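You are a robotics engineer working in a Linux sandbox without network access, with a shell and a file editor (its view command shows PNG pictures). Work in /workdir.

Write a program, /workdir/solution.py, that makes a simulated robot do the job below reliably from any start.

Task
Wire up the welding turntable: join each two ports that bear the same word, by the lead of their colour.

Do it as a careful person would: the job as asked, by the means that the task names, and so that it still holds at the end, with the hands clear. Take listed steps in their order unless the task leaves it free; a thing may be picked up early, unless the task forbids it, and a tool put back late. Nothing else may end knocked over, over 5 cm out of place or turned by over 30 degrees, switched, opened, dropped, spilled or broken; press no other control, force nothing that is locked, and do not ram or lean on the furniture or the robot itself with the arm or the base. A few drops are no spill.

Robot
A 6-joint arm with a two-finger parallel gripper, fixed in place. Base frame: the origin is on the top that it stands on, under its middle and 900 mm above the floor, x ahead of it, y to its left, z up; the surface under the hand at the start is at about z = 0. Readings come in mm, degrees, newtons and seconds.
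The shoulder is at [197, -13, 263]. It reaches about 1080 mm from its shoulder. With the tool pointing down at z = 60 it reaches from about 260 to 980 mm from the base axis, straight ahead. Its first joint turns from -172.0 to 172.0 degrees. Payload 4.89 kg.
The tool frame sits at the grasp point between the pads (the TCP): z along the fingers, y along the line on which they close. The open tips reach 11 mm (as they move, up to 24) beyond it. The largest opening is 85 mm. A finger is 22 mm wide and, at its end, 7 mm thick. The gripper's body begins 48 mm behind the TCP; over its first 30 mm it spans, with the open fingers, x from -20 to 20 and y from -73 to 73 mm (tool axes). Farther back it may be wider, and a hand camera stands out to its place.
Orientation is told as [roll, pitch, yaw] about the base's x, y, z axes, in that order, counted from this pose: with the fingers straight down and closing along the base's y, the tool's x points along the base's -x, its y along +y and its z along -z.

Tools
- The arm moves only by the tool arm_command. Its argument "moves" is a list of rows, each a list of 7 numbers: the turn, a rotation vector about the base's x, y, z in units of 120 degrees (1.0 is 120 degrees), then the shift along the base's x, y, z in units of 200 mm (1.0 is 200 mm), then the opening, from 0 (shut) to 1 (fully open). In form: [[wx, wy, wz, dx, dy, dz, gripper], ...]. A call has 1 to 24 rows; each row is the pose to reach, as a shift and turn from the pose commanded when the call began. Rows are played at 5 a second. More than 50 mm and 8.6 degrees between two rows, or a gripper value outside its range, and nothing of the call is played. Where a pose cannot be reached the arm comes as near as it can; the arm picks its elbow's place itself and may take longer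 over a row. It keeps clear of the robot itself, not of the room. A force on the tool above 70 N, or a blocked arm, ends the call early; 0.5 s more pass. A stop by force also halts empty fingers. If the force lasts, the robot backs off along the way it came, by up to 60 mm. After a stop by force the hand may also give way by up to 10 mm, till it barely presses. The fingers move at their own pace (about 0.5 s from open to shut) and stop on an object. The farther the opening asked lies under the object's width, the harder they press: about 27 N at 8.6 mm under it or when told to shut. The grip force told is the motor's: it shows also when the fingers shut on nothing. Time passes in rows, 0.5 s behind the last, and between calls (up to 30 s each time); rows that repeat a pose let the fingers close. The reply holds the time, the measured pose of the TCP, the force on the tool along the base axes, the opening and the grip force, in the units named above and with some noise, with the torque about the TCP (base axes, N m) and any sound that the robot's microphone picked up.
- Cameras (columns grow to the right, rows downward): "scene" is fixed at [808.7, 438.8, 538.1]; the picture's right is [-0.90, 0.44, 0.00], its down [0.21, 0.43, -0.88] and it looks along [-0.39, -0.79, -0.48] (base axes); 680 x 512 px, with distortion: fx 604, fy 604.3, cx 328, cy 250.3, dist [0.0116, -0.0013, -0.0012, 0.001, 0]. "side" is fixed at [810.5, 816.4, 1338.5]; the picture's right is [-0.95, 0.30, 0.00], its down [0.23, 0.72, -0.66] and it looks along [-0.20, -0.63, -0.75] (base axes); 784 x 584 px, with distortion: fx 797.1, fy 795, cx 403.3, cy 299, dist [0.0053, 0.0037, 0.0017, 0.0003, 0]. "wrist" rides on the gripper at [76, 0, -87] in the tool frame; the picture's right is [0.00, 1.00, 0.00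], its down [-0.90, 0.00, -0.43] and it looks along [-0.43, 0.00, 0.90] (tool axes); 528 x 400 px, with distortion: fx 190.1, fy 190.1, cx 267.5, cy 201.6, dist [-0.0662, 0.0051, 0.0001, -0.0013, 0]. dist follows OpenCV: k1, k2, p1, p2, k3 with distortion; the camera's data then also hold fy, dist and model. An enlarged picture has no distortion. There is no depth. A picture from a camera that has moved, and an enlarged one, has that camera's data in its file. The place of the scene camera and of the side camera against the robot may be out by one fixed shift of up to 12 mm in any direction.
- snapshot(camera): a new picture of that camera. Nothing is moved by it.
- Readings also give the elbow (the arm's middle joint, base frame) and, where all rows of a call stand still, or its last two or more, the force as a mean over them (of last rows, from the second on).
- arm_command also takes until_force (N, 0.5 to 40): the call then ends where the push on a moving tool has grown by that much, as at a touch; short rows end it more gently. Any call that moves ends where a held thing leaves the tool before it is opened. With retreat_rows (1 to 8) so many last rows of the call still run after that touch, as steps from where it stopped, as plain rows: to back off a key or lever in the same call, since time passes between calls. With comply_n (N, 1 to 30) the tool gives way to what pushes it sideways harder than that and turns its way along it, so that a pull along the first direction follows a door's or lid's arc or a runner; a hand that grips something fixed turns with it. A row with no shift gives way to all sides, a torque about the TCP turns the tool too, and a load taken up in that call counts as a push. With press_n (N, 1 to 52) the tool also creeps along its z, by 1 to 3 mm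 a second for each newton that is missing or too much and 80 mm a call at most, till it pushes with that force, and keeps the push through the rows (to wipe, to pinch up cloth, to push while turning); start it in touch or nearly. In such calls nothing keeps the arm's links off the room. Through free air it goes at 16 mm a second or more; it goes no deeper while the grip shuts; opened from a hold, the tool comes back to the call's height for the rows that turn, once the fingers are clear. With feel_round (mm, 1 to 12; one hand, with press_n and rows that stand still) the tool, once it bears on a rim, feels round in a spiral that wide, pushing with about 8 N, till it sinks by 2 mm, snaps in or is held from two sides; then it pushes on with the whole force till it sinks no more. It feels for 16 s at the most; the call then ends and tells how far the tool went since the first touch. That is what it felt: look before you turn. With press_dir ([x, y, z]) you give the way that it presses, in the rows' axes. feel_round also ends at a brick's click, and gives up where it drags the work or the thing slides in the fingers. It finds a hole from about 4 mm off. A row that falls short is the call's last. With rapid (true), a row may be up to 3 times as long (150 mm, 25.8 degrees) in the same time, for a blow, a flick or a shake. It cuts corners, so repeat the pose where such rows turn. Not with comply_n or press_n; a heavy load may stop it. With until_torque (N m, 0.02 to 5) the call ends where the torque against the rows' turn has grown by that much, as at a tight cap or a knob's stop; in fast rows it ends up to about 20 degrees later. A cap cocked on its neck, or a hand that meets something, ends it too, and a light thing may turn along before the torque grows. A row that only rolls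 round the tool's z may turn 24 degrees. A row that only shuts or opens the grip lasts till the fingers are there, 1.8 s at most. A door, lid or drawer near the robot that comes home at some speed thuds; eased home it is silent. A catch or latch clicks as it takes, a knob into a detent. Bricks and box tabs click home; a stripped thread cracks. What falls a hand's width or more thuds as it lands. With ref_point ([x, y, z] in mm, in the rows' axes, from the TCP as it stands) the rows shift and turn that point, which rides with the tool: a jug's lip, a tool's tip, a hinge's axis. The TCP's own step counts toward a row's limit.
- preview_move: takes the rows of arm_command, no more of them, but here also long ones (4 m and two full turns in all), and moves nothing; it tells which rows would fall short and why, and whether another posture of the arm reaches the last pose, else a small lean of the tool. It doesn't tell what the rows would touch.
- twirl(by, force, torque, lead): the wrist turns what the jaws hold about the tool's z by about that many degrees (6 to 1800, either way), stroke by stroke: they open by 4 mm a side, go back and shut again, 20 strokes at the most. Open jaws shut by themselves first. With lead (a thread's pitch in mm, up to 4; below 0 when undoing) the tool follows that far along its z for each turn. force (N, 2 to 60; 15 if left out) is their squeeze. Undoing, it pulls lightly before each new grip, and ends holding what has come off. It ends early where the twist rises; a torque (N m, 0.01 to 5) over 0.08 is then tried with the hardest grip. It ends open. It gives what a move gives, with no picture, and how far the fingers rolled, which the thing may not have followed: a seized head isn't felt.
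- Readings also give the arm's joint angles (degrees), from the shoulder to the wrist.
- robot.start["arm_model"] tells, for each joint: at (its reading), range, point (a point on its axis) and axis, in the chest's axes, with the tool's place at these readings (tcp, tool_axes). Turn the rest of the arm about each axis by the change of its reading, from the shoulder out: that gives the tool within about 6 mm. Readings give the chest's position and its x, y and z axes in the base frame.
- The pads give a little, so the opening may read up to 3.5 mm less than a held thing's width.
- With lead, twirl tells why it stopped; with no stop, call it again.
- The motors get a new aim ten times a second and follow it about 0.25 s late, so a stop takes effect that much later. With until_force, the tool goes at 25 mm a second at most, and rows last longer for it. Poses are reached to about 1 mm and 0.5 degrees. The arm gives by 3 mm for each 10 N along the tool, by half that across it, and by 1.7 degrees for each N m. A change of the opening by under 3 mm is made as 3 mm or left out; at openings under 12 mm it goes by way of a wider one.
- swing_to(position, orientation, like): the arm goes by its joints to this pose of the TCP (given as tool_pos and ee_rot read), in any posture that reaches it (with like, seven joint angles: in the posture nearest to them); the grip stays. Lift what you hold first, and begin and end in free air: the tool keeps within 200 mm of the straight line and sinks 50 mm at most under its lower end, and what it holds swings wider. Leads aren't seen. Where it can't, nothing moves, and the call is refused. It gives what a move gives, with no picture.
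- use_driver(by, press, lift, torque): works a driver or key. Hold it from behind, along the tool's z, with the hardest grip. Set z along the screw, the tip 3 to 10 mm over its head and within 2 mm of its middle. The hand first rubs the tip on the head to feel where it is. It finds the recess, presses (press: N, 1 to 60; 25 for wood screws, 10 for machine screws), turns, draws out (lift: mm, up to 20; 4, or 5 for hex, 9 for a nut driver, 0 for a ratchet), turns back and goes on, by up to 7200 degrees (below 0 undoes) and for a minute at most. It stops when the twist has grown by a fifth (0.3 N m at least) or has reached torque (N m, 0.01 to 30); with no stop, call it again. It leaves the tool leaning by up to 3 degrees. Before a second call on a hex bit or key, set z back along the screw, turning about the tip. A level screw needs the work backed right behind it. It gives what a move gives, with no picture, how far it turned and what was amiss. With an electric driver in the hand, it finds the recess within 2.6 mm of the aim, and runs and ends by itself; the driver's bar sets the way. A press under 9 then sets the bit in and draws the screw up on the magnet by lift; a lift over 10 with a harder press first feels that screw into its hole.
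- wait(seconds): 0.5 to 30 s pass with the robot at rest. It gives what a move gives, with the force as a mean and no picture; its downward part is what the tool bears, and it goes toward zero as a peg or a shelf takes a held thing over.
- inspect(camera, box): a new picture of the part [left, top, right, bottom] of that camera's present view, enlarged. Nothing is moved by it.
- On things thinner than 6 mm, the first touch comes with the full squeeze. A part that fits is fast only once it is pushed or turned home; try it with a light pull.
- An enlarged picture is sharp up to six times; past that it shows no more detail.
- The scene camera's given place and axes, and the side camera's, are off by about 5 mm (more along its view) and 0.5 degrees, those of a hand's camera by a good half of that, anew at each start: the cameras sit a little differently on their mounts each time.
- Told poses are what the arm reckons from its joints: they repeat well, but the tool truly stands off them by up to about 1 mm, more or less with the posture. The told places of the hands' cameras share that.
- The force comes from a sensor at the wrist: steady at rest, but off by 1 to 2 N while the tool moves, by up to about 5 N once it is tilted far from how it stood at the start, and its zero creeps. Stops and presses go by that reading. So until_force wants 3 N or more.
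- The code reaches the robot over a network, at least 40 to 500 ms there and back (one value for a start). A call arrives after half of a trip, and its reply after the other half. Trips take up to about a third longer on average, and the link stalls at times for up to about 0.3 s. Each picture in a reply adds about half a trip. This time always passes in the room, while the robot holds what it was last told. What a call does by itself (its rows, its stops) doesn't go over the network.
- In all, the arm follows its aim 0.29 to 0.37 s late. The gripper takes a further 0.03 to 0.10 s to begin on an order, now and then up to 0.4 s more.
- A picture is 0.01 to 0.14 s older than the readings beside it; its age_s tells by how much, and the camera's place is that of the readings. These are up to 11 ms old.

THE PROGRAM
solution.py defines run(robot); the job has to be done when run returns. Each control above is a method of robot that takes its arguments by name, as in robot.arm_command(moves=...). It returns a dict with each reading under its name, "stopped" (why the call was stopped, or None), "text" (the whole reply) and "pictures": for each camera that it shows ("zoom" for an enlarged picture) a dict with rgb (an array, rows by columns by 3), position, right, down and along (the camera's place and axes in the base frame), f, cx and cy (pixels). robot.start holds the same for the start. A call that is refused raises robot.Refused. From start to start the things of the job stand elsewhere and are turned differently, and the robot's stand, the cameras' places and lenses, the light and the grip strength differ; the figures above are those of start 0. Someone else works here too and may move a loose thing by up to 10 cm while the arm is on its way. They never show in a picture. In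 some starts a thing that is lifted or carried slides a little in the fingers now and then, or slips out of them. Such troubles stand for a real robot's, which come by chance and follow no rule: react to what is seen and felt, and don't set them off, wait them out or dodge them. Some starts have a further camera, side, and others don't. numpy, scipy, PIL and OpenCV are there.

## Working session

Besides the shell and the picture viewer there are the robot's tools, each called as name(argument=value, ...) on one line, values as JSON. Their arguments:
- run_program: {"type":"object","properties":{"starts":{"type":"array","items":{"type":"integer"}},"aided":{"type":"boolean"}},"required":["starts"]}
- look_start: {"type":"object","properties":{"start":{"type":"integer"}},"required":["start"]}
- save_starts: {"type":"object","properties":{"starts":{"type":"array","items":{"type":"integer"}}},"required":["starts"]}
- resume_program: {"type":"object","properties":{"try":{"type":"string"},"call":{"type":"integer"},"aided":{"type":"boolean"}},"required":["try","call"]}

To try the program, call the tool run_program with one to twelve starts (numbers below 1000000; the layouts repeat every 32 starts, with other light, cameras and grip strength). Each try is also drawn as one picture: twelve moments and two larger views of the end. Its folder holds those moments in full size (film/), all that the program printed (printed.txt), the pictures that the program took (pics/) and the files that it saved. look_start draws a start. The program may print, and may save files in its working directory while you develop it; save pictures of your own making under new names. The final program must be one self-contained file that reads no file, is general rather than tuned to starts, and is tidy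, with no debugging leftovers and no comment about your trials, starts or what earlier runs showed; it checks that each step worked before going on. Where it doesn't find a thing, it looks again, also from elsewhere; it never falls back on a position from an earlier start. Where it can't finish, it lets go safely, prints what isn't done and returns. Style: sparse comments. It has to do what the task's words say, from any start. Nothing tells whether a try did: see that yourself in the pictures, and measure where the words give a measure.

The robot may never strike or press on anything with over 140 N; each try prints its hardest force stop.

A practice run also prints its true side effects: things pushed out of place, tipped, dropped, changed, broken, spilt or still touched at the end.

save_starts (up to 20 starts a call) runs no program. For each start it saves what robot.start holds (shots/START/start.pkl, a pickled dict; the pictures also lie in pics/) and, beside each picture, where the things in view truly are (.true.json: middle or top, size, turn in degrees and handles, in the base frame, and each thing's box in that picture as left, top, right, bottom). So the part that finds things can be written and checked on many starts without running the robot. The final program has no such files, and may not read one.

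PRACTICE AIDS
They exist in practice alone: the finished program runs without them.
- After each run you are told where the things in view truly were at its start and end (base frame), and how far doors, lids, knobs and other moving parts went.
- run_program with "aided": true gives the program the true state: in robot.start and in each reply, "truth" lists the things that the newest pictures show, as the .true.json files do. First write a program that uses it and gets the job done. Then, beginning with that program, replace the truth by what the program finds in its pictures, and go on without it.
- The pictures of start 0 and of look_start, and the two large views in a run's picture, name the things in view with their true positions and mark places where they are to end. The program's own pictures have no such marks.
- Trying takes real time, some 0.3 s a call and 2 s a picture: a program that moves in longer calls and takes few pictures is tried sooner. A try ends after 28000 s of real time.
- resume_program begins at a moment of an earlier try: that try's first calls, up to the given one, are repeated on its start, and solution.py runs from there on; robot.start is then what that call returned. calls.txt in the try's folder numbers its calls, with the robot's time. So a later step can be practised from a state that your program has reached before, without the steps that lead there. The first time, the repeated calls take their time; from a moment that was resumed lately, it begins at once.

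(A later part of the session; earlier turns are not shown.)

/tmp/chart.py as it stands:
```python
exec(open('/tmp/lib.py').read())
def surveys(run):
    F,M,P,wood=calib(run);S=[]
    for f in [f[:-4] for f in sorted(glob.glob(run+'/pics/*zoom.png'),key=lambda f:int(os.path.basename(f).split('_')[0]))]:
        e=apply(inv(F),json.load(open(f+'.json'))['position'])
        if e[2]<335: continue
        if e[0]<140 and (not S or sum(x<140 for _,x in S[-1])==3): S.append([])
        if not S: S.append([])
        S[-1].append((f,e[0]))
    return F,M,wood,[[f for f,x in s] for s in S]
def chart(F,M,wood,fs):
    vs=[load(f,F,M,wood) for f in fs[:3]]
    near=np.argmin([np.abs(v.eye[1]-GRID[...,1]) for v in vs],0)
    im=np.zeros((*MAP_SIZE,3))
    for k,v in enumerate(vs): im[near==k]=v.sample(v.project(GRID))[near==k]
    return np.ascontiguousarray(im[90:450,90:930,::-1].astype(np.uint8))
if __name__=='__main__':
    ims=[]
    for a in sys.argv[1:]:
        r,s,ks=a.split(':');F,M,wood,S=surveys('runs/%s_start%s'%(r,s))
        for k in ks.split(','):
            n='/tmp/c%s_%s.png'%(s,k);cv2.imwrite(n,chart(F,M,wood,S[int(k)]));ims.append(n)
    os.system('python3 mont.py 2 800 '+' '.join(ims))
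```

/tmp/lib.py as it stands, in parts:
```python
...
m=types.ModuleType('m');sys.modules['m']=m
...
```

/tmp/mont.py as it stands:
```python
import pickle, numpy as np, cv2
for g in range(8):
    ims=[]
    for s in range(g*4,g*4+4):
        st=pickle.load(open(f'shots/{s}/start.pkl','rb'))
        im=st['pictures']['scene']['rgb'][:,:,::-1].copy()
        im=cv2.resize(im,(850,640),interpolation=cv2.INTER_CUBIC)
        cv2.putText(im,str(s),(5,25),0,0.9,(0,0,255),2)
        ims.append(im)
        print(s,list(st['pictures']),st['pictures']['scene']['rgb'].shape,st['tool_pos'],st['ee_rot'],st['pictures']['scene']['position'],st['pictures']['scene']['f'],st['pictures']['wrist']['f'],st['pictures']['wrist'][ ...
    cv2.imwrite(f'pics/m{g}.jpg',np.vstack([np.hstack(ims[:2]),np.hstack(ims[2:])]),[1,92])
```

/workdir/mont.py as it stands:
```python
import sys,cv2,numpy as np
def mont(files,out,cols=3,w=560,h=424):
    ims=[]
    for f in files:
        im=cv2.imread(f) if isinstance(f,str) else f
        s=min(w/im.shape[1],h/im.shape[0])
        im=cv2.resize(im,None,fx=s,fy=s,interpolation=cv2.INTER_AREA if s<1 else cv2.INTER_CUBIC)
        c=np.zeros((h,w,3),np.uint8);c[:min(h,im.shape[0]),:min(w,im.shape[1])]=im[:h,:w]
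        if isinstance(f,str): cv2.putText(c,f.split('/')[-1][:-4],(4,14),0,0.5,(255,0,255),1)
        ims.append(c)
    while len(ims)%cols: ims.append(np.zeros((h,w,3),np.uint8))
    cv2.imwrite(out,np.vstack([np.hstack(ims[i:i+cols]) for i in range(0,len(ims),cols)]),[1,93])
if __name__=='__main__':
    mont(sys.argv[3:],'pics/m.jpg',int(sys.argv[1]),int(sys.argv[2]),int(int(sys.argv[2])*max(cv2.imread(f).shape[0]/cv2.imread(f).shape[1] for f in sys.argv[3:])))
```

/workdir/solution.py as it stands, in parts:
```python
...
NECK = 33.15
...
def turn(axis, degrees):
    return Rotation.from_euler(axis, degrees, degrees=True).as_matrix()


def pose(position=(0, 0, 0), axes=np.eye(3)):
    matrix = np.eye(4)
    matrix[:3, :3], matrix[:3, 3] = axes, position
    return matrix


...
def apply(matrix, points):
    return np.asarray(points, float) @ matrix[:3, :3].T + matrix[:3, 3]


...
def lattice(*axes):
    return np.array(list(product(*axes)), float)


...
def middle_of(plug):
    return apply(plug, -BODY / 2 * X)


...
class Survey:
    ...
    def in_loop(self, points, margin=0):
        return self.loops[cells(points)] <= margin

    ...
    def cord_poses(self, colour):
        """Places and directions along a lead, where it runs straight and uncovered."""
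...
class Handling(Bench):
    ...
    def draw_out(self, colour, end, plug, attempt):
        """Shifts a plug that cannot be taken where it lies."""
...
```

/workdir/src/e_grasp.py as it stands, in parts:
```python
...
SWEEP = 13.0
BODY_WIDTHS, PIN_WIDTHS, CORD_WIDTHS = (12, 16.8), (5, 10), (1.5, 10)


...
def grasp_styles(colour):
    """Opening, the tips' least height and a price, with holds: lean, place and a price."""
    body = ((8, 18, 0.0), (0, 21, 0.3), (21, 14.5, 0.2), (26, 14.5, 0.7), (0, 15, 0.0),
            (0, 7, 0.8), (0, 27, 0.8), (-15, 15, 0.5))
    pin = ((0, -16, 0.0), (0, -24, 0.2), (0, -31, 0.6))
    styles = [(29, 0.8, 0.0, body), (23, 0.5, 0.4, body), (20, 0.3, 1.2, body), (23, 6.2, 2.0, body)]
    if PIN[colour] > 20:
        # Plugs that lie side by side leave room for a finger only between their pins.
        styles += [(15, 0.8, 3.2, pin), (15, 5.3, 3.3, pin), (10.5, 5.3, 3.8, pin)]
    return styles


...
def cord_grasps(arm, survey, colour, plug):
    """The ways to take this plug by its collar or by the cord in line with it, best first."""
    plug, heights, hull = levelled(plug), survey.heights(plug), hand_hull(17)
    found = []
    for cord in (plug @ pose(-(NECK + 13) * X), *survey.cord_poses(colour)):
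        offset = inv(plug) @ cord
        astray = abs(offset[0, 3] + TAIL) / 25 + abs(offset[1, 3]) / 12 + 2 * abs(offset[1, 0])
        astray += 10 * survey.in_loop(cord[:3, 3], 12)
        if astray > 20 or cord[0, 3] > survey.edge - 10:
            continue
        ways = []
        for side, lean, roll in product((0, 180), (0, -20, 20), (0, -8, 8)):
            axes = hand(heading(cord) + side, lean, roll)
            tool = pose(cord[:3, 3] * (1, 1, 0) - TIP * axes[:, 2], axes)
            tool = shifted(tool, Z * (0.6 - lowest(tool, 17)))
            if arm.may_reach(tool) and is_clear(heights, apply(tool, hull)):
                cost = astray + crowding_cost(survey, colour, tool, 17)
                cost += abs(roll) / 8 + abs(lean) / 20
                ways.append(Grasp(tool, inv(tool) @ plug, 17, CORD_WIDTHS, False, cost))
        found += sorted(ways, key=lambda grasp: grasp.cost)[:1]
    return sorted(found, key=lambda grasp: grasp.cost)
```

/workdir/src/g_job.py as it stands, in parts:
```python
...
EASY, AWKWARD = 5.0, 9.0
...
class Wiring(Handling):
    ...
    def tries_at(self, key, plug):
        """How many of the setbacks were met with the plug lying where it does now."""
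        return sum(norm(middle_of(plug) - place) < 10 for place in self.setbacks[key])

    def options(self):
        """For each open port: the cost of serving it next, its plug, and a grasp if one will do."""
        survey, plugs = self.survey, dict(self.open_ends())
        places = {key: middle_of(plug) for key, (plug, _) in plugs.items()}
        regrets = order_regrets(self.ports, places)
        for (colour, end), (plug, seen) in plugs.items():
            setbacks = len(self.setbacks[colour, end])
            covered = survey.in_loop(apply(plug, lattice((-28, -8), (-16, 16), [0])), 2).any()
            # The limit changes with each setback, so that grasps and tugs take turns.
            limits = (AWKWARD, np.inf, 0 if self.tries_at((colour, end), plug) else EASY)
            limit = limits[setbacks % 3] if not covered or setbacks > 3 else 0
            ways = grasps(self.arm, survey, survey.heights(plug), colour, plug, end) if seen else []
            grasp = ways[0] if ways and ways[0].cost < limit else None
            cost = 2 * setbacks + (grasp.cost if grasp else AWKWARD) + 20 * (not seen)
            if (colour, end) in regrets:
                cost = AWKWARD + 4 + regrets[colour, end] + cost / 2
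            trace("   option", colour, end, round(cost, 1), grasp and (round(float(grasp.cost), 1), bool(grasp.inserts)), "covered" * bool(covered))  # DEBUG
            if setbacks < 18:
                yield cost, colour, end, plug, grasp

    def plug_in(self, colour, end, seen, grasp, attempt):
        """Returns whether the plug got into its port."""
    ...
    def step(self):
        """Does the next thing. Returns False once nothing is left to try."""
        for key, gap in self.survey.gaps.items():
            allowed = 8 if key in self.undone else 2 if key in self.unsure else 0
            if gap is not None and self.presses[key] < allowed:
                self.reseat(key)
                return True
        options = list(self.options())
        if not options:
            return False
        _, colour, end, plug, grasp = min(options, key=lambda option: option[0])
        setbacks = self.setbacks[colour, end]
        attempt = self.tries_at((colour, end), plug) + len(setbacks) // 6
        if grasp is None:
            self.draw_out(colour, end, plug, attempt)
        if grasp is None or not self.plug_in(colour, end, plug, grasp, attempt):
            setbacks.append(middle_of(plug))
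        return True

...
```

run_program(starts=[1059,1091,1032,1039,1040,1042,1047,1051,1052,1046])

```text
start 1059: the program ran to its end; ended at 955 s after 375 calls; force stops 0; side effects: none; picture: runs/030_start1059/film.png
truly, at the start (base frame, mm): red lead middle [591.0, -163.0, 3.0]; red plug middle [719.0, -288.0, 7.0], turned -134.0 degrees; red plug middle [463.0, -38.0, 7.0], turned -134.0 degrees; yellow lead middle [415.0, -172.0, 3.0]; yellow plug middle [531.0, -318.0, 7.0], turned -136.0 degrees; yellow plug middle [297.0, -27.0, 7.0], turned -134.0 degrees; blue lead middle [614.0, -103.0, 3.0]; blue plug middle [738.0, -245.0, 7.0], turned -139.0 degrees; blue plug middle [489.0, 39.0, 7.0], turned -139.0 degrees; green lead middle [510.0, -253.0, 5.0]; green plug middle [661.0, -366.0, 7.0], turned -126.0 degrees; green plug middle [352.0, -150.0, 8.0], turned -127.0 degrees; hammer middle [198.0, -368.0, 16.0], turned -45.0 degrees
truly, at the end (base frame, mm): red lead middle [633.0, -301.0, 30.0]; red plug middle [630.0, -425.0, 40.0], turned 136.0 degrees; red plug middle [516.0, -312.0, 40.0], turned -45.0 degrees; yellow lead middle [582.0, -249.0, 31.0]; yellow plug middle [561.0, -371.0, 40.0], turned 134.0 degrees; yellow plug middle [475.0, -286.0, 40.0], turned 136.0 degrees; blue lead middle [450.0, -109.0, 32.0]; blue plug middle [407.0, -218.0, 40.0], turned 135.0 degrees; blue plug middle [349.0, -160.0, 40.0], turned -44.0 degrees; green lead middle [425.0, -110.0, 24.0]; green plug middle [441.0, -252.0, 40.0], turned 135.0 degrees; green plug middle [293.0, -103.0, 40.0], turned 135.0 degrees; vice jaw middle [333.0, 220.0, 70.0], slid to 0.0 (shut 0.0, open 80.0); vice screw bar middle [385.0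, 272.0, 46.0], turned to -0.0 degrees (shut 0.0, open 200.0); right workbench drawer middle [372.0, -82.0, -122.0], slid to 0.0 (shut 0.0, open 415.0)
truly, parts that move: right workbench drawer slides from 0 (shut) to 415 (open) mm: 0 at the start, 0 to 0 on the way, 0 at the end; vice jaw slides from 0 (shut) to 80 (open) mm: 0 at the start, 0 to 0 on the way, 0 at the end; vice screw bar turns from 0 (shut) to 200 (open) degrees: -0 at the start, -0 to -0 on the way, -0 at the end; left workbench drawer slides from 0 (shut) to 415 (open) mm: 0 at the start, 0 to 0 on the way, 0 at the end
setbacks {'y0': 2, 'y1': 1, 'g0': 1, 'g1': 1} presses 0 gaps -0.30563294704264465 0.05499727529002746

start 1091: the program ran to its end; ended at 1014 s after 389 calls; force stops 0; side effects: none; picture: runs/030_start1091/film.png
truly, at the start (base frame, mm): red lead middle [591.0, -163.0, 3.0]; red plug middle [718.0, -288.0, 7.0], turned -134.0 degrees; red plug middle [463.0, -38.0, 7.0], turned -134.0 degrees; yellow lead middle [414.0, -172.0, 3.0]; yellow plug middle [531.0, -319.0, 7.0], turned -136.0 degrees; yellow plug middle [296.0, -27.0, 7.0], turned -134.0 degrees; blue lead middle [613.0, -103.0, 3.0]; blue plug middle [738.0, -245.0, 7.0], turned -139.0 degrees; blue plug middle [489.0, 39.0, 7.0], turned -139.0 degrees; green lead middle [509.0, -253.0, 5.0]; green plug middle [660.0, -366.0, 7.0], turned -126.0 degrees; green plug middle [352.0, -150.0, 8.0], turned -127.0 degrees; vice screw bar middle [385.0, 272.0, 46.0], turned to -0.0 degrees (shut 0.0, open 200.0); vice jaw middle [332.0, 219.0, 70.0], slid to 0.0 (shut 0.0, open 80.0)
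truly, at the end (base frame, mm): red lead middle [633.0, -301.0, 30.0]; red plug middle [629.0, -426.0, 40.0], turned 135.0 degrees; red plug middle [516.0, -313.0, 40.0], turned -45.0 degrees; yellow lead middle [585.0, -250.0, 30.0]; yellow plug middle [560.0, -371.0, 40.0], turned 134.0 degrees; yellow plug middle [475.0, -286.0, 40.0], turned 135.0 degrees; blue lead middle [449.0, -109.0, 32.0]; blue plug middle [407.0, -218.0, 40.0], turned 134.0 degrees; blue plug middle [349.0, -160.0, 40.0], turned -44.0 degrees; green lead middle [427.0, -113.0, 26.0]; green plug middle [441.0, -252.0, 40.0], turned 135.0 degrees; green plug middle [292.0, -103.0, 40.0], turned 135.0 degrees; vice jaw middle [332.0, 219.0, 70.0], slid to 0.0 (shut 0.0, open 80.0); vice screw bar middle [385.0, 272.0, 46.0], turned to -0.0 degrees (shut 0.0, open 200.0); right workbench drawer middle [371.0, -83.0, -122.0], slid to 0.0 (shut 0.0, open 415.0)
truly, parts that move: vice screw bar turns from 0 (shut) to 200 (open) degrees: -0 at the start, -0 to -0 on the way, -0 at the end; vice jaw slides from 0 (shut) to 80 (open) mm: 0 at the start, 0 to 0 on the way, 0 at the end; right workbench drawer slides from 0 (shut) to 415 (open) mm: 0 at the start, 0 to 0 on the way, 0 at the end; left workbench drawer slides from 0 (shut) to 415 (open) mm: 0 at the start, 0 to 0 on the way, 0 at the end
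setbacks {'y0': 2, 'y1': 2, 'g0': 1, 'g1': 1} presses 0 gaps -0.0942607665850349 0.09319587827688403

start 1032: the program ran to its end; ended at 897 s after 376 calls; force stops 0; side effects: none; picture: runs/030_start1032/film.png
truly, at the start (base frame, mm): red lead middle [345.0, 313.0, 3.0]; red plug middle [523.0, 307.0, 7.0], turned -92.0 degrees; red plug middle [166.0, 318.0, 7.0], turned -92.0 degrees; yellow lead middle [361.0, 197.0, 3.0]; yellow plug middle [546.0, 188.0, 7.0], turned -84.0 degrees; yellow plug middle [176.0, 233.0, 7.0], turned -99.0 degrees; blue lead middle [510.0, 346.0, 3.0]; blue plug middle [699.0, 334.0, 7.0], turned -94.0 degrees; blue plug middle [322.0, 359.0, 7.0], turned -94.0 degrees; green lead middle [451.0, 223.0, 5.0]; green plug middle [638.0, 222.0, 7.0], turned -101.0 degrees; green plug middle [276.0, 163.0, 8.0], turned -68.0 degrees; vice jaw middle [30.0, 390.0, 70.0], slid to 0.0 (shut 0.0, open 80.0); vice screw bar middle [30.0, 465.0, 46.0], turned to -0.0 degrees (shut 0.0, open 200.0)
truly, at the end (base frame, mm): red lead middle [610.0, 234.0, 27.0]; red plug middle [696.0, 144.0, 40.0], turned -179.0 degrees; red plug middle [536.0, 144.0, 40.0], turned 1.0 degrees; yellow lead middle [523.0, 229.0, 24.0]; yellow plug middle [609.0, 134.0, 40.0], turned -178.0 degrees; yellow plug middle [488.0, 134.0, 40.0], turned 0.0 degrees; blue lead middle [346.0, 240.0, 26.0]; blue plug middle [392.0, 134.0, 40.0], turned -180.0 degrees; blue plug middle [310.0, 134.0, 40.0], turned 1.0 degrees; green lead middle [327.0, 223.0, 27.0]; green plug middle [440.0, 134.0, 40.0], turned -179.0 degrees; green plug middle [230.0, 134.0, 40.0], turned 1.0 degrees; vice jaw middle [30.0, 390.0, 70.0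], slid to 0.0 (shut 0.0, open 80.0); vice screw bar middle [30.0, 465.0, 46.0], turned to -0.0 degrees (shut 0.0, open 200.0); right workbench drawer middle [271.0, 205.0, -122.0], slid to 0.0 (shut 0.0, open 415.0)
truly, parts that move: vice jaw slides from 0 (shut) to 80 (open) mm: 0 at the start, 0 to 0 on the way, 0 at the end; vice screw bar turns from 0 (shut) to 200 (open) degrees: -0 at the start, -0 to -0 on the way, -0 at the end; right workbench drawer slides from 0 (shut) to 415 (open) mm: 0 at the start, 0 to 0 on the way, 0 at the end; left workbench drawer slides from 0 (shut) to 415 (open) mm: 0 at the start, 0 to 0 on the way, 0 at the end
setbacks {'y1': 1, 'g0': 4} presses 0 gaps -0.2550397626290362 0.10087594109868633

start 1039: the program ran to its end; ended at 778 s after 333 calls; force stops 0; side effects: none; picture: runs/030_start1039/film.png
truly, at the start (base frame, mm): red lead middle [570.0, -152.0, 3.0]; red plug middle [694.0, -281.0, 7.0], turned -136.0 degrees; red plug middle [446.0, -23.0, 7.0], turned -136.0 degrees; yellow lead middle [423.0, -213.0, 5.0]; yellow plug middle [580.0, -312.0, 8.0], turned -119.0 degrees; yellow plug middle [282.0, -88.0, 8.0], turned -129.0 degrees; blue lead middle [552.0, -74.0, 3.0]; blue plug middle [682.0, -210.0, 7.0], turned -136.0 degrees; blue plug middle [421.0, 63.0, 7.0], turned -136.0 degrees; green lead middle [533.0, -320.0, 5.0]; green plug middle [685.0, -431.0, 7.0], turned -124.0 degrees; green plug middle [395.0, -191.0, 12.0], turned -128.0 degrees; hammer middle [198.0, -368.0, 16.0], turned -45.0 degrees
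truly, at the end (base frame, mm): red lead middle [633.0, -301.0, 27.0]; red plug middle [630.0, -425.0, 40.0], turned 136.0 degrees; red plug middle [516.0, -312.0, 40.0], turned -44.0 degrees; yellow lead middle [577.0, -245.0, 25.0]; yellow plug middle [561.0, -371.0, 40.0], turned -53.0 degrees; yellow plug middle [475.0, -286.0, 40.0], turned -45.0 degrees; blue lead middle [450.0, -110.0, 27.0]; blue plug middle [407.0, -218.0, 40.0], turned 136.0 degrees; blue plug middle [349.0, -160.0, 40.0], turned -45.0 degrees; green lead middle [424.0, -109.0, 25.0]; green plug middle [441.0, -252.0, 40.0], turned 135.0 degrees; green plug middle [293.0, -103.0, 40.0], turned -44.0 degrees; vice jaw middle [333.0, 220.0, 70.0], slid to 0.0 (shut 0.0, open 80.0); vice screw bar middle [385.0, 272.0, 46.0], turned to -0.0 degrees (shut 0.0, open 200.0); right workbench drawer middle [372.0, -82.0, -122.0], slid to 0.0 (shut 0.0, open 415.0)
truly, parts that move: right workbench drawer slides from 0 (shut) to 415 (open) mm: 0 at the start, 0 to 0 on the way, 0 at the end; vice jaw slides from 0 (shut) to 80 (open) mm: 0 at the start, 0 to 0 on the way, 0 at the end; vice screw bar turns from 0 (shut) to 200 (open) degrees: -0 at the start, -0 to -0 on the way, -0 at the end; left workbench drawer slides from 0 (shut) to 415 (open) mm: 0 at the start, 0 to 0 on the way, 0 at the end
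setbacks {'g0': 2} presses 0 gaps -0.1643425169904829 0.21756915302294288

start 1040: the program ran to its end; ended at 927 s after 346 calls; force stops 0; side effects: none; picture: runs/030_start1040/film.png
truly, at the start (base frame, mm): red lead middle [533.0, 276.0, 5.0]; red plug middle [711.0, 291.0, 7.0], turned -89.0 degrees; red plug middle [360.0, 236.0, 8.0], turned -76.0 degrees; yellow lead middle [557.0, 221.0, 3.0]; yellow plug middle [746.0, 221.0, 7.0], turned -90.0 degrees; yellow plug middle [368.0, 221.0, 7.0], turned -88.0 degrees; blue lead middle [462.0, 354.0, 3.0]; blue plug middle [651.0, 338.0, 7.0], turned -95.0 degrees; blue plug middle [274.0, 370.0, 7.0], turned -95.0 degrees; green lead middle [391.0, 281.0, 3.0]; green plug middle [575.0, 241.0, 7.0], turned -102.0 degrees; green plug middle [206.0, 320.0, 7.0], turned -102.0 degrees; vice jaw middle [30.0, 390.0, 70.0], slid to 0.0 (shut 0.0, open 80.0); vice screw bar middle [30.0, 465.0, 46.0], turned to -0.0 degrees (shut 0.0, open 200.0)
truly, at the end (base frame, mm): red lead middle [610.0, 234.0, 28.0]; red plug middle [696.0, 144.0, 40.0], turned -179.0 degrees; red plug middle [536.0, 144.0, 40.0], turned 1.0 degrees; yellow lead middle [542.0, 238.0, 25.0]; yellow plug middle [609.0, 134.0, 40.0], turned -180.0 degrees; yellow plug middle [488.0, 134.0, 40.0], turned 0.0 degrees; blue lead middle [346.0, 240.0, 28.0]; blue plug middle [392.0, 134.0, 40.0], turned 180.0 degrees; blue plug middle [310.0, 134.0, 40.0], turned 1.0 degrees; green lead middle [331.0, 225.0, 28.0]; green plug middle [440.0, 134.0, 40.0], turned -180.0 degrees; green plug middle [230.0, 134.0, 40.0], turned 0.0 degrees; vice jaw middle [30.0, 390.0, 70.0], slid to 0.0 (shut 0.0, open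 80.0); vice screw bar middle [30.0, 465.0, 46.0], turned to -0.0 degrees (shut 0.0, open 200.0); right workbench drawer middle [271.0, 205.0, -122.0], slid to 0.0 (shut 0.0, open 415.0)
truly, parts that move: vice jaw slides from 0 (shut) to 80 (open) mm: 0 at the start, 0 to 0 on the way, 0 at the end; vice screw bar turns from 0 (shut) to 200 (open) degrees: -0 at the start, -0 to -0 on the way, -0 at the end; right workbench drawer slides from 0 (shut) to 415 (open) mm: 0 at the start, 0 to 0 on the way, 0 at the end; left workbench drawer slides from 0 (shut) to 415 (open) mm: 0 at the start, 0 to 0 on the way, 0 at the end
setbacks {'r1': 1, 'y1': 1, 'g0': 1} presses 0 gaps -0.1617078594883694 0.11423125132981413

start 1042: the program ran to its end; ended at 789 s after 349 calls; force stops 0; side effects: none; picture: runs/030_start1042/film.png
truly, at the start (base frame, mm): red lead middle [497.0, 302.0, 3.0]; red plug middle [676.0, 303.0, 7.0], turned -90.0 degrees; red plug middle [318.0, 301.0, 7.0], turned -90.0 degrees; yellow lead middle [453.0, 192.0, 3.0]; yellow plug middle [642.0, 196.0, 7.0], turned -89.0 degrees; yellow plug middle [264.0, 188.0, 7.0], turned -89.0 degrees; blue lead middle [502.0, 354.0, 3.0]; blue plug middle [691.0, 364.0, 7.0], turned -87.0 degrees; blue plug middle [314.0, 345.0, 7.0], turned -87.0 degrees; green lead middle [349.0, 160.0, 3.0]; green plug middle [537.0, 145.0, 7.0], turned -95.0 degrees; green plug middle [160.0, 175.0, 7.0], turned -95.0 degrees; hammer middle [350.0, -120.0, 16.0], turned 0.0 degrees
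truly, at the end (base frame, mm): red lead middle [611.0, 235.0, 28.0]; red plug middle [696.0, 144.0, 40.0], turned -179.0 degrees; red plug middle [536.0, 144.0, 40.0], turned 0.0 degrees; yellow lead middle [542.0, 238.0, 25.0]; yellow plug middle [609.0, 134.0, 40.0], turned -180.0 degrees; yellow plug middle [488.0, 134.0, 40.0], turned 0.0 degrees; blue lead middle [346.0, 241.0, 30.0]; blue plug middle [392.0, 134.0, 40.0], turned -180.0 degrees; blue plug middle [310.0, 134.0, 40.0], turned 0.0 degrees; green lead middle [337.0, 224.0, 30.0]; green plug middle [440.0, 134.0, 40.0], turned 0.0 degrees; green plug middle [230.0, 134.0, 40.0], turned -1.0 degrees; vice jaw middle [30.0, 390.0, 70.0], slid to 0.0 (shut 0.0, open 80.0); vice screw bar middle [30.0, 465.0, 46.0], turned to -0.0 degrees (shut 0.0, open 200.0); right workbench drawer middle [271.0, 205.0, -122.0], slid to 0.0 (shut 0.0, open 415.0)
truly, parts that move: right workbench drawer slides from 0 (shut) to 415 (open) mm: 0 at the start, 0 to 0 on the way, 0 at the end; vice jaw slides from 0 (shut) to 80 (open) mm: 0 at the start, 0 to 0 on the way, 0 at the end; vice screw bar turns from 0 (shut) to 200 (open) degrees: -0 at the start, -0 to -0 on the way, -0 at the end; left workbench drawer slides from 0 (shut) to 415 (open) mm: 0 at the start, 0 to 0 on the way, 0 at the end
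setbacks {'g0': 3, 'g1': 2} presses 0 gaps -0.044077211935516614 0.08756754796631894

start 1047: the program ran to its end; ended at 899 s after 378 calls; force stops 0; side effects: none; picture: runs/030_start1047/film.png
truly, at the start (base frame, mm): red lead middle [390.0, 276.0, 3.0]; red plug middle [569.0, 276.0, 7.0], turned -90.0 degrees; red plug middle [211.0, 274.0, 7.0], turned -90.0 degrees; yellow lead middle [514.0, 189.0, 3.0]; yellow plug middle [703.0, 188.0, 7.0], turned -90.0 degrees; yellow plug middle [325.0, 191.0, 7.0], turned -90.0 degrees; blue lead middle [495.0, 353.0, 3.0]; blue plug middle [684.0, 360.0, 7.0], turned -88.0 degrees; blue plug middle [306.0, 345.0, 7.0], turned -88.0 degrees; green lead middle [533.0, 291.0, 3.0]; green plug middle [721.0, 315.0, 7.0], turned -83.0 degrees; green plug middle [346.0, 266.0, 8.0], turned -84.0 degrees
truly, at the end (base frame, mm): red lead middle [657.0, 234.0, 28.0]; red plug middle [746.0, 144.0, 40.0], turned -179.0 degrees; red plug middle [586.0, 144.0, 40.0], turned 0.0 degrees; yellow lead middle [596.0, 238.0, 25.0]; yellow plug middle [659.0, 134.0, 40.0], turned -179.0 degrees; yellow plug middle [538.0, 134.0, 40.0], turned 0.0 degrees; blue lead middle [396.0, 240.0, 27.0]; blue plug middle [442.0, 134.0, 40.0], turned -180.0 degrees; blue plug middle [360.0, 134.0, 40.0], turned 1.0 degrees; green lead middle [383.0, 225.0, 27.0]; green plug middle [490.0, 134.0, 40.0], turned -180.0 degrees; green plug middle [280.0, 134.0, 40.0], turned 0.0 degrees; vice jaw middle [80.0, 390.0, 70.0], slid to 0.0 (shut 0.0, open 80.0); vice screw bar middle [80.0, 465.0, 46.0], turned to -0.0 degrees (shut 0.0, open 200.0); right workbench drawer middle [321.0, 205.0, -122.0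], slid to 0.0 (shut 0.0, open 415.0)
truly, parts that move: right workbench drawer slides from 0 (shut) to 415 (open) mm: 0 at the start, 0 to 0 on the way, 0 at the end; vice jaw slides from 0 (shut) to 80 (open) mm: 0 at the start, 0 to 0 on the way, 0 at the end; vice screw bar turns from 0 (shut) to 200 (open) degrees: -0 at the start, -0 to -0 on the way, -0 at the end; left workbench drawer slides from 0 (shut) to 415 (open) mm: 0 at the start, 0 to 0 on the way, 0 at the end
setbacks {'r0': 3, 'r1': 1, 'g0': 1} presses 0 gaps -0.14403657466015526 0.06988989027400411

start 1051: the program ran to its end; ended at 765 s after 325 calls; force stops 0; side effects: none; picture: runs/030_start1051/film.png
truly, at the start (base frame, mm): red lead middle [571.0, -299.0, 5.0]; red plug middle [717.0, -402.0, 7.0], turned -128.0 degrees; red plug middle [415.0, -215.0, 12.0], turned -114.0 degrees; yellow lead middle [492.0, -249.0, 3.0]; yellow plug middle [611.0, -395.0, 7.0], turned -140.0 degrees; yellow plug middle [371.0, -104.0, 7.0], turned -137.0 degrees; blue lead middle [542.0, -86.0, 3.0]; blue plug middle [683.0, -213.0, 7.0], turned -132.0 degrees; blue plug middle [401.0, 40.0, 7.0], turned -132.0 degrees; green lead middle [540.0, -168.0, 3.0]; green plug middle [672.0, -303.0, 7.0], turned -136.0 degrees; green plug middle [409.0, -32.0, 7.0], turned -136.0 degrees; vice jaw middle [333.0, 220.0, 70.0], slid to 0.0 (shut 0.0, open 80.0); vice screw bar middle [385.0, 272.0, 46.0], turned to -0.0 degrees (shut 0.0, open 200.0)
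truly, at the end (base frame, mm): red lead middle [631.0, -300.0, 25.0]; red plug middle [630.0, -425.0, 40.0], turned 136.0 degrees; red plug middle [516.0, -312.0, 40.0], turned -44.0 degrees; yellow lead middle [599.0, -270.0, 33.0]; yellow plug middle [561.0, -371.0, 40.0], turned 135.0 degrees; yellow plug middle [475.0, -286.0, 40.0], turned 135.0 degrees; blue lead middle [450.0, -110.0, 28.0]; blue plug middle [407.0, -218.0, 40.0], turned 135.0 degrees; blue plug middle [349.0, -160.0, 40.0], turned -44.0 degrees; green lead middle [428.0, -110.0, 28.0]; green plug middle [441.0, -252.0, 40.0], turned 135.0 degrees; green plug middle [293.0, -103.0, 40.0], turned -45.0 degrees; vice jaw middle [333.0, 220.0, 70.0], slid to 0.0 (shut 0.0, open 80.0); vice screw bar middle [385.0, 272.0, 46.0], turned to -0.0 degrees (shut 0.0, open 200.0); right workbench drawer middle [372.0, -82.0, -122.0], slid to 0.0 (shut 0.0, open 415.0)
truly, parts that move: vice jaw slides from 0 (shut) to 80 (open) mm: 0 at the start, 0 to 0 on the way, 0 at the end; vice screw bar turns from 0 (shut) to 200 (open) degrees: -0 at the start, -0 to -0 on the way, -0 at the end; right workbench drawer slides from 0 (shut) to 415 (open) mm: 0 at the start, 0 to 0 on the way, 0 at the end; left workbench drawer slides from 0 (shut) to 415 (open) mm: 0 at the start, 0 to 0 on the way, 0 at the end
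setbacks {'y0': 2} presses 0 gaps -0.1685459714535155 0.08401584285564148

start 1052: the program ran to its end; ended at 956 s after 413 calls; force stops 0; side effects: none; picture: runs/030_start1052/film.png
truly, at the start (base frame, mm): red lead middle [645.0, -216.0, 3.0]; red plug middle [763.0, -350.0, 7.0], turned -139.0 degrees; red plug middle [526.0, -82.0, 7.0], turned -137.0 degrees; yellow lead middle [538.0, -302.0, 5.0]; yellow plug middle [669.0, -438.0, 7.0], turned -140.0 degrees; yellow plug middle [400.0, -172.0, 8.0], turned -140.0 degrees; blue lead middle [544.0, -86.0, 3.0]; blue plug middle [682.0, -215.0, 7.0], turned -133.0 degrees; blue plug middle [406.0, 43.0, 7.0], turned -133.0 degrees; green lead middle [462.0, -220.0, 3.0]; green plug middle [580.0, -367.0, 7.0], turned -139.0 degrees; green plug middle [344.0, -73.0, 7.0], turned -139.0 degrees; vice jaw middle [332.0, 219.0, 70.0], slid to 0.0 (shut 0.0, open 80.0); vice screw bar middle [385.0, 272.0, 46.0], turned to -0.0 degrees (shut 0.0, open 200.0)
truly, at the end (base frame, mm): red lead middle [633.0, -302.0, 26.0]; red plug middle [629.0, -426.0, 40.0], turned 137.0 degrees; red plug middle [516.0, -313.0, 40.0], turned -45.0 degrees; yellow lead middle [598.0, -267.0, 28.0]; yellow plug middle [560.0, -371.0, 40.0], turned -45.0 degrees; yellow plug middle [475.0, -286.0, 40.0], turned -45.0 degrees; blue lead middle [451.0, -112.0, 27.0]; blue plug middle [407.0, -218.0, 40.0], turned -45.0 degrees; blue plug middle [349.0, -160.0, 40.0], turned -45.0 degrees; green lead middle [430.0, -115.0, 25.0]; green plug middle [441.0, -252.0, 40.0], turned 136.0 degrees; green plug middle [292.0, -104.0, 40.0], turned -45.0 degrees; vice jaw middle [332.0, 219.0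, 70.0], slid to 0.0 (shut 0.0, open 80.0); vice screw bar middle [385.0, 272.0, 46.0], turned to -0.0 degrees (shut 0.0, open 200.0); right workbench drawer middle [371.0, -83.0, -122.0], slid to 0.0 (shut 0.0, open 415.0)
truly, parts that move: vice jaw slides from 0 (shut) to 80 (open) mm: 0 at the start, 0 to 0 on the way, 0 at the end; vice screw bar turns from 0 (shut) to 200 (open) degrees: -0 at the start, -0 to -0 on the way, -0 at the end; right workbench drawer slides from 0 (shut) to 415 (open) mm: 0 at the start, 0 to 0 on the way, 0 at the end; left workbench drawer slides from 0 (shut) to 415 (open) mm: 0 at the start, 0 to 0 on the way, 0 at the end
setbacks {'r1': 1, 'y1': 3, 'g0': 1, 'g1': 1, 'b0': 1} presses 0 gaps -0.08604279956197336 0.17741932767111968

start 1046: the program ran to its end; ended at 858 s after 340 calls; force stops 0; side effects: none; picture: runs/030_start1046/film.png
truly, at the start (base frame, mm): red lead middle [597.0, -176.0, 3.0]; red plug middle [720.0, -305.0, 7.0], turned -136.0 degrees; red plug middle [473.0, -47.0, 7.0], turned -136.0 degrees; yellow lead middle [440.0, -146.0, 3.0]; yellow plug middle [577.0, -277.0, 7.0], turned -134.0 degrees; yellow plug middle [304.0, -15.0, 7.0], turned -134.0 degrees; blue lead middle [595.0, -75.0, 3.0]; blue plug middle [726.0, -212.0, 7.0], turned -136.0 degrees; blue plug middle [464.0, 61.0, 7.0], turned -136.0 degrees; green lead middle [481.0, -247.0, 3.0]; green plug middle [623.0, -373.0, 7.0], turned -132.0 degrees; green plug middle [340.0, -122.0, 7.0], turned -132.0 degrees; vice jaw middle [333.0, 220.0, 70.0], slid to 0.0 (shut 0.0, open 80.0)
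truly, at the end (base frame, mm): red lead middle [633.0, -301.0, 29.0]; red plug middle [630.0, -425.0, 40.0], turned 135.0 degrees; red plug middle [516.0, -312.0, 40.0], turned -45.0 degrees; yellow lead middle [587.0, -250.0, 25.0]; yellow plug middle [561.0, -371.0, 40.0], turned 135.0 degrees; yellow plug middle [475.0, -285.0, 40.0], turned -45.0 degrees; blue lead middle [450.0, -110.0, 28.0]; blue plug middle [407.0, -218.0, 40.0], turned 134.0 degrees; blue plug middle [349.0, -160.0, 40.0], turned -44.0 degrees; green lead middle [429.0, -110.0, 28.0]; green plug middle [441.0, -252.0, 40.0], turned 135.0 degrees; green plug middle [293.0, -103.0, 40.0], turned -45.0 degrees; vice jaw middle [333.0, 220.0, 70.0], slid to 0.0 (shut 0.0, open 80.0); vice screw bar middle [385.0, 272.0, 46.0], turned to -0.0 degrees (shut 0.0, open 200.0); right workbench drawer middle [372.0, -82.0, -122.0], slid to 0.0 (shut 0.0, open 415.0)
truly, parts that move: vice jaw slides from 0 (shut) to 80 (open) mm: 0 at the start, 0 to 0 on the way, 0 at the end; right workbench drawer slides from 0 (shut) to 415 (open) mm: 0 at the start, 0 to 0 on the way, 0 at the end; vice screw bar turns from 0 (shut) to 200 (open) degrees: -0 at the start, -0 to -0 on the way, -0 at the end; left workbench drawer slides from 0 (shut) to 415 (open) mm: 0 at the start, 0 to 0 on the way, 0 at the end
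setbacks {'g0': 2, 'g1': 1} presses 0 gaps -0.21291361943621806 0.11648211947991607
```

```bash
cd /workdir; cp -r src src_v7; ./sb.sh 030 1059 1091 1032 1039 1040 1042 1047 1051 1052 1046 | grep -v seats
```

```text
# 1059 0:roll stop(19,-82,32) | 1:roll stop(19,144,32) stop(53,144,36) | 2:y0 @36,-98/-95 c6 put120,-83 | 3:y0 @128,-89/-64 | 4:y1 @110,146/109 c4 put90,25 | 5:y1 @86,34/138 | 6:g1 @114,93/107 | 7:tug g0 @128,26 c4 put90,38 | 8:g0 @39,-2/-129 back | 9:r0 @177,-219/-94 | 10:r1 @192,48/82 | 11:b1 @246,198/86 | 12:b0 @228,-112/-74 round216
# 1091 0:roll stop(19,-83,32) | 1:roll stop(19,144,32) stop(52,144,36) | 2:y0 @35,-97/-95 c5 put120,-82 stop(120,-67,30) | 3:y0 @128,-87/-66 | 4:y1 @107,149/110 c4 put90,44 stop(90,37,27) | 5:y1 @80,52/135 c6 put90,-23 | 6:y1 @98,-12/142 | 7:g1 @110,84/108 | 8:tug g0 @129,26 c5 put90,38 | 9:g0 @30,16/-137 | 10:r0 @176,-217/-110 | 11:r1 @197,46/81 | 12:b1 @245,198/86 | 13:b0 @227,-112/-74 round216
# 1032 0:y0 @61,-90/-84 | 1:y1 @90,158/107 c4 stop(96,138,26) blk stop(108,142,26) blk put90,40 | 2:y1 @75,76/106 | 3:g1 @79,169/115 | 4:tug g0 @121,28 c3 put105,59 | 5:tug g0 @72,36 c0 put90,53 | 6:r0 @186,-77/-89 | 7:r1 @211,43/77 | 8:tug g0 @74,40 c0 put90,57 | 9:b1 @231,147/86 | 10:b0 @225,-111/-74 | 11:tug g0 @74,30 c1 | 12:tug g0 @79,42 c2 put195,-5 | 13:g0 @196,-7/-78
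# 1039 0:y0 @63,-122/-69 | 1:y1 @50,141/124 | 2:g1 @105,35/118 | 3:tug g0 @128,30 c4 put120,50 | 4:tug g0 @100,26 c0 | 5:tug g0 @102,32 c0 put105,49 | 6:g0 @99,44/-120 | 7:r0 @164,-192/-92 | 8:r1 @192,52/83 | 9:b1 @214,267/89 | 10:b0 @209,-117/-79 round201
# 1040 0:y0 @94,-287/-90 | 1:y1 @77,123/117 c6 put90,33 | 2:y1 @93,39/140 | 3:r0 @163,-263/-89 | 4:r1 @126,69/104 put90,60 | 5:r1 @83,66/104 round207 | 6:g1 @194,265/78 | 7:tug g0 @154,-11 c0 put150,19 | 8:g0 @137,15/-121 | 9:b1 @243,197/85 | 10:b0 @221,-111/-76 round211
# 1042 0:y0 @67,-189/-89 | 1:y1 @87,136/116 | 2:g1 REACH REACH | 3:roll stop(19,-70,32) | 4:g1 REACH REACH | 5:roll stop(22,-73,32) | 6:g1 @81,304/85 | 7:r0 @175,-233/-90 | 8:r1 @190,46/83 | 9:tug g0 @90,4 c0 put135,11 | 10:g0 @115,15/-127 | 11:b1 @216,151/93 | 12:b0 @240,-106/-71 round226
# 1047 0:y0 @61,-195/-90 | 1:y1 @84,142/118 | 2:tug r0 @142,40 c4 put210,-72 stop(208,40,25) | 3:tug r0 @194,20 c4 put210,-74 stop(204,21,25) | 4:tug r0 @195,-29 c1 stop(195,-29,25) put120,-224 | 5:r0 @119,-224/-106 | 6:r1 @205,54/76 c5 stop(200,33,26) blk stop(212,30,26) blk put135,48 | 7:r1 @132,49/99 round205 | 8:g1 @158,141/95 | 9:tug g0 @154,-18 c0 put150,12 | 10:g0 @138,-2/-120 back | 11:b1 @218,215/93 | 12:b0 @235,-104/-71 round221
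# 1051 0:roll stop(21,-188,32) | 1:y0 @39,-204/-94 c6 put150,-264 | 2:r0 @93,-300/-95 | 3:r1 @36,60/119 | 4:y1 @72,106/104 | 5:y0 @160,-321/-88 round193 | 6:g1 @138,208/89 | 7:g0 @168,-48/-93 | 8:b1 @184,264/93 | 9:b0 @207,-117/-80 round200
# 1052 0:g1 @65,226/86 c3 put105,256 | 1:g1 @108,256/86 | 2:g0 @53,-55/-121 stop(64,-35,27) blk stop(53,-28,27) blk put135,-33 | 3:g0 @133,-35/-96 | 4:y0 @48,-206/-124 | 5:tug y1 @117,44 c4 put105,-6 | 6:tug y1 @116,21 c0 put120,-10 | 7:r0 @163,-289/-94 | 8:r1 @185,61/91 put90,-35 stop(90,-50,26) | 9:r1 @89,-27/139 c3 | 10:tug y1 @139,-17 c2 put180,16 | 11:y1 @180,18/84 | 12:b1 @163,149/79 round166 | 13:tug b0 @117,16 c6 put195,-82 | 14:b0 @171,-105/-97 round195
# 1046 0:y0 @84,-93/-89 | 1:y1 @124,148/105 | 2:g0 @49,-194/-87 c5 put90,-238 | 3:tug g1 @55,67 c4 put90,102 | 4:g1 @83,102/82 | 5:tug g0 @154,76 c7 put120,24 stop(165,142,25) | 6:g0 @140,11/-119 back | 7:r0 @165,-207/-91 | 8:r1 @204,50/79 | 9:b1 @244,237/89 | 10:b0 @236,-101/-72 round223
```

```bash
cd /workdir && python3 /tmp/chart.py 030:1032:4,5,6,8,9,11,12 030:1052:5,6,7 && python3 - <<'E'
import cv2
im=cv2.imread('/workdir/pics/m.jpg');cv2.imwrite('/workdir/pics/m.jpg',cv2.resize(im,None,fx=.75,fy=.75,interpolation=cv2.INTER_AREA))
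E
awk '/^== /{k++} k==6&&/^==|^put|^   t/{print}' runs/030_start1032/trace.txt | cut -c1-150 | head -12;  grep 'option green 0' runs/030_start1032/trace.txt | tr '\n' ';'
```

```text
== tug green 0 [71.7 35.8 24.6] [-180.    0. -112.] 0.1
   t396 [ 71.7  35.8 175. ] az-112 [0. 0.] err [0.1 0.2 0.2] F [-0.3  0.6 -0.3] T [-0.1  -0.05  0.01] w 16.8 j7 -148  
   t401 [71.7 35.8 84.6] az-112 [0. 0.] err [-0.2 -0.  -0.1] F [-0.5  0.4  0. ] T [-0.06 -0.06  0.01] w 16.8 j7 -148 {'until_force': 10} 
   t404 [71.7 35.8 24.6] az-112 [0. 0.] err [-0.3 -0.  -0.3] F [-0.2  0.5  0. ] T [-0.07 -0.02  0.02] w 16.8 j7 -148 {'until_force': 6} 
   t406 [71.6 35.8 24.5] az-112 [0. 0.] err [-0.2 -0.  -0.1] F [-0.4  0.4  0. ] T [-0.07 -0.05  0.02] w 7.7 j7 -148  
   t407 [71.5 35.8 36.5] az-112 [0. 0.] err [-0.1 -0.1  0. ] F [-0.2  0.3 -0.6] T [-0.05 -0.03 -0.01] w 7.7 j7 -148 {'until_force': 6} 
put down [90.  53.  19.3] [  0.   0. -90.]
   t412 [90.  99.2 36.5] az-90 [0. 0.] err [ 0.  -0.3 -0.4] F [-0.5  0.1 -0.6] T [-0.04 -0.08 -0.01] w 7.7 j7 -165 {'until_force': 6} 
   t413 [90.  99.1 24.9] az-90 [0. 0.] err [-0.2 -0.3  0.3] F [-0.4  0.  -0.3] T [-0.02 -0.06  0.02] w 7.7 j7 -165 {'until_force': 6} 
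   t415 [90.  99.1 24.9] az-90 [0. 0.] err [-0.2 -0.2  0.3] F [-0.5  0.1 -0.6] T [-0.04 -0.07  0.02] w 25.9 j7 -165  
   t424 [ 90.  99. 220.] az-90 [0. 0.] err [-0.   0.4 -0.2] F [-0.6  0.6 -0.4] T [-0.09 -0.08  0.  ] w 25.9 j7 -165 {'until_force': 6} 
   t427 [176.3 189.8 273.3] az-180 [0. 0.] err [ 0.6  0.4 -0.7] F [-0.5  0.3 -0.4] T [-0.05 -0.07  0.01] w 25.9 j7 -56  
   option green 0 27.6 (0.0, True) ;   option green 0 20.7 (0.0, True) ;   option green 0 20.6 (0.0, True) ;   option green 0 20.2 (0.0, True) ;   option green 0 9.0 None covered;   option green 0 11.0 None covered;   option green 0 13.0 None covered;   option green 0 13.0 None covered;   option green 0 13.0 None covered;   option green 0 15.0 None covered;   option green 0 15.0 None covered;   option green 0 15.0 None covered;   option green 0 8.0 (0.0, True) ;
```

View /workdir/pics/m.jpg

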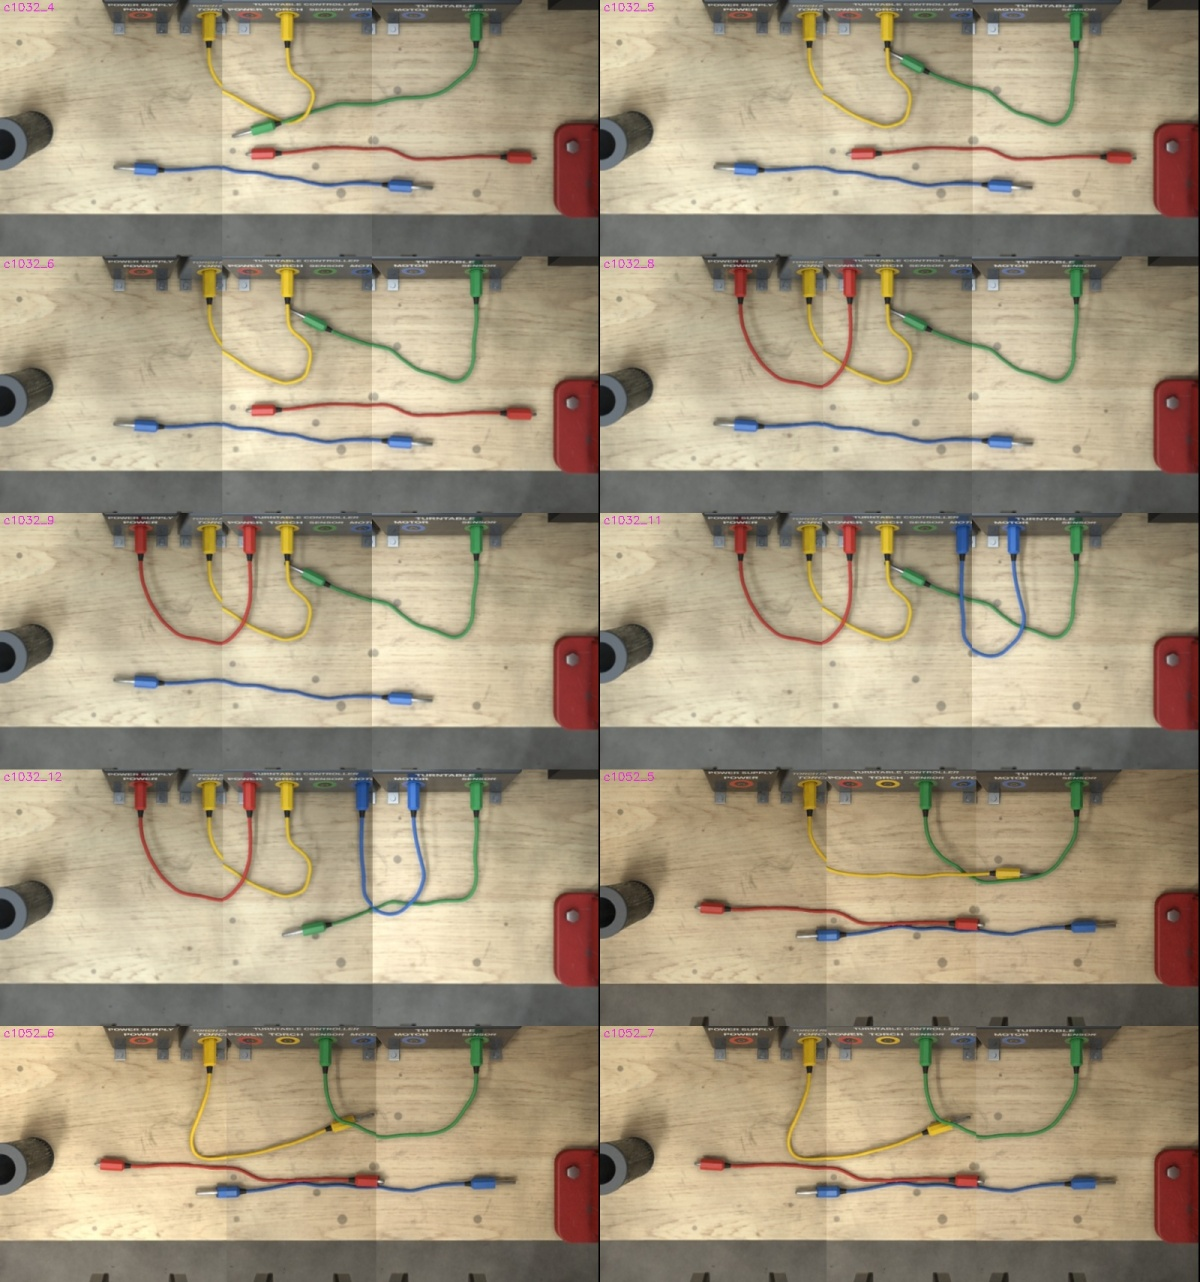

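```bash
cd /workdir && python3 - <<'E'
def sub(f,a,b):
    p='src/'+f;s=open(p).read();assert s.count(a)==1,(f,a,s.count(a));open(p,'w').write(s.replace(a,b))
sub('g_job.py','''        """How many of the setbacks were met with the plug lying where it does now."""
        return sum(norm(middle_of(plug) - place) < 10 for place in self.setbacks[key])
''','''        """How many tugs and how many grasps have left the plug lying where it does now."""
        here = [way for way, place in self.setbacks[key] if norm(middle_of(plug) - place) < 10]
        return here.count("tug"), here.count("grasp")

    def grasp_limit(self, key, plug):
        """How awkward a grasp may be. Where one way has failed, the other gets its turn."""
        (tugs, takes), setbacks = self.tries_at(key, plug), len(self.setbacks[key])
        if abs(tugs - takes) > 1:
            return np.inf if tugs > takes else 0
        fingers = apply(plug, lattice((-28, -8), (-16, 16), [0]))
        if setbacks < 4 and self.survey.in_loop(fingers, 2).any():
            return EASY if tugs > takes else 0
        return (AWKWARD, np.inf, EASY)[setbacks % 3]
''')
sub('g_job.py','''            setbacks = len(self.setbacks[colour, end])
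            covered = survey.in_loop(apply(plug, lattice((-28, -8), (-16, 16), [0])), 2).any()
            # The limit changes with each setback, so that grasps and tugs take turns.
            limits = (AWKWARD, np.inf, 0 if self.tries_at((colour, end), plug) else EASY)
            limit = limits[setbacks % 3] if not covered or setbacks > 3 else 0
''','''            setbacks, limit = len(self.setbacks[colour, end]), self.grasp_limit((colour, end), plug)
''')
sub('g_job.py','''"covered" * bool(covered))''','''limit)''')
sub('g_job.py','''        attempt = self.tries_at((colour, end), plug) + len(setbacks) // 6
        if grasp is None:
            self.draw_out(colour, end, plug, attempt)
        if grasp is None or not self.plug_in(colour, end, plug, grasp, attempt):
            setbacks.append(middle_of(plug))
''','''        tugs, takes = (count + len(setbacks) // 6 for count in self.tries_at((colour, end), plug))
        if grasp is None:
            self.draw_out(colour, end, plug, tugs)
            setbacks.append(("tug", middle_of(plug)))
        elif not self.plug_in(colour, end, plug, grasp, takes):
            setbacks.append(("grasp", middle_of(plug)))
''')
sub('e_grasp.py','''BODY_WIDTHS, PIN_WIDTHS, CORD_WIDTHS = (12, 16.8), (5, 10), (1.5, 10)
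''','''BODY_WIDTHS, PIN_WIDTHS, COLLAR_WIDTHS, CORD_WIDTHS = (12, 16.8), (5, 10), (1.5, 16), (1.5, 10)
''')
sub('e_grasp.py','''    found = []
    for cord in (plug @ pose(-(NECK + 13) * X), *survey.cord_poses(colour)):
''','''    collar, found = plug @ pose(-(NECK + 13) * X), []
    for cord in (collar, *survey.cord_poses(colour)):
''')
sub('e_grasp.py','''        ways = []
        for side''','''        ways, widths = [], COLLAR_WIDTHS if cord is collar else CORD_WIDTHS
        for side''')
sub('e_grasp.py','''17, CORD_WIDTHS, False''','''17, widths, False''')
sub('e_grasp.py','''    styles = [(29, 0.8, 0.0, body), (23, 0.5, 0.4, body), (20, 0.3, 1.2, body), (23, 6.2, 2.0, body)]
''','''    styles = [(29, 0.8, 0.0, body), (23, 0.5, 0.4, body), (20, 0.3, 1.2, body),
              (23, 6.2, 2.0, body)]
''')
E
python3 build.py final; awk 'length>100{print NR": "$0}' solution.py; python3 build.py
```

```text
1576 lines
1618 lines
```

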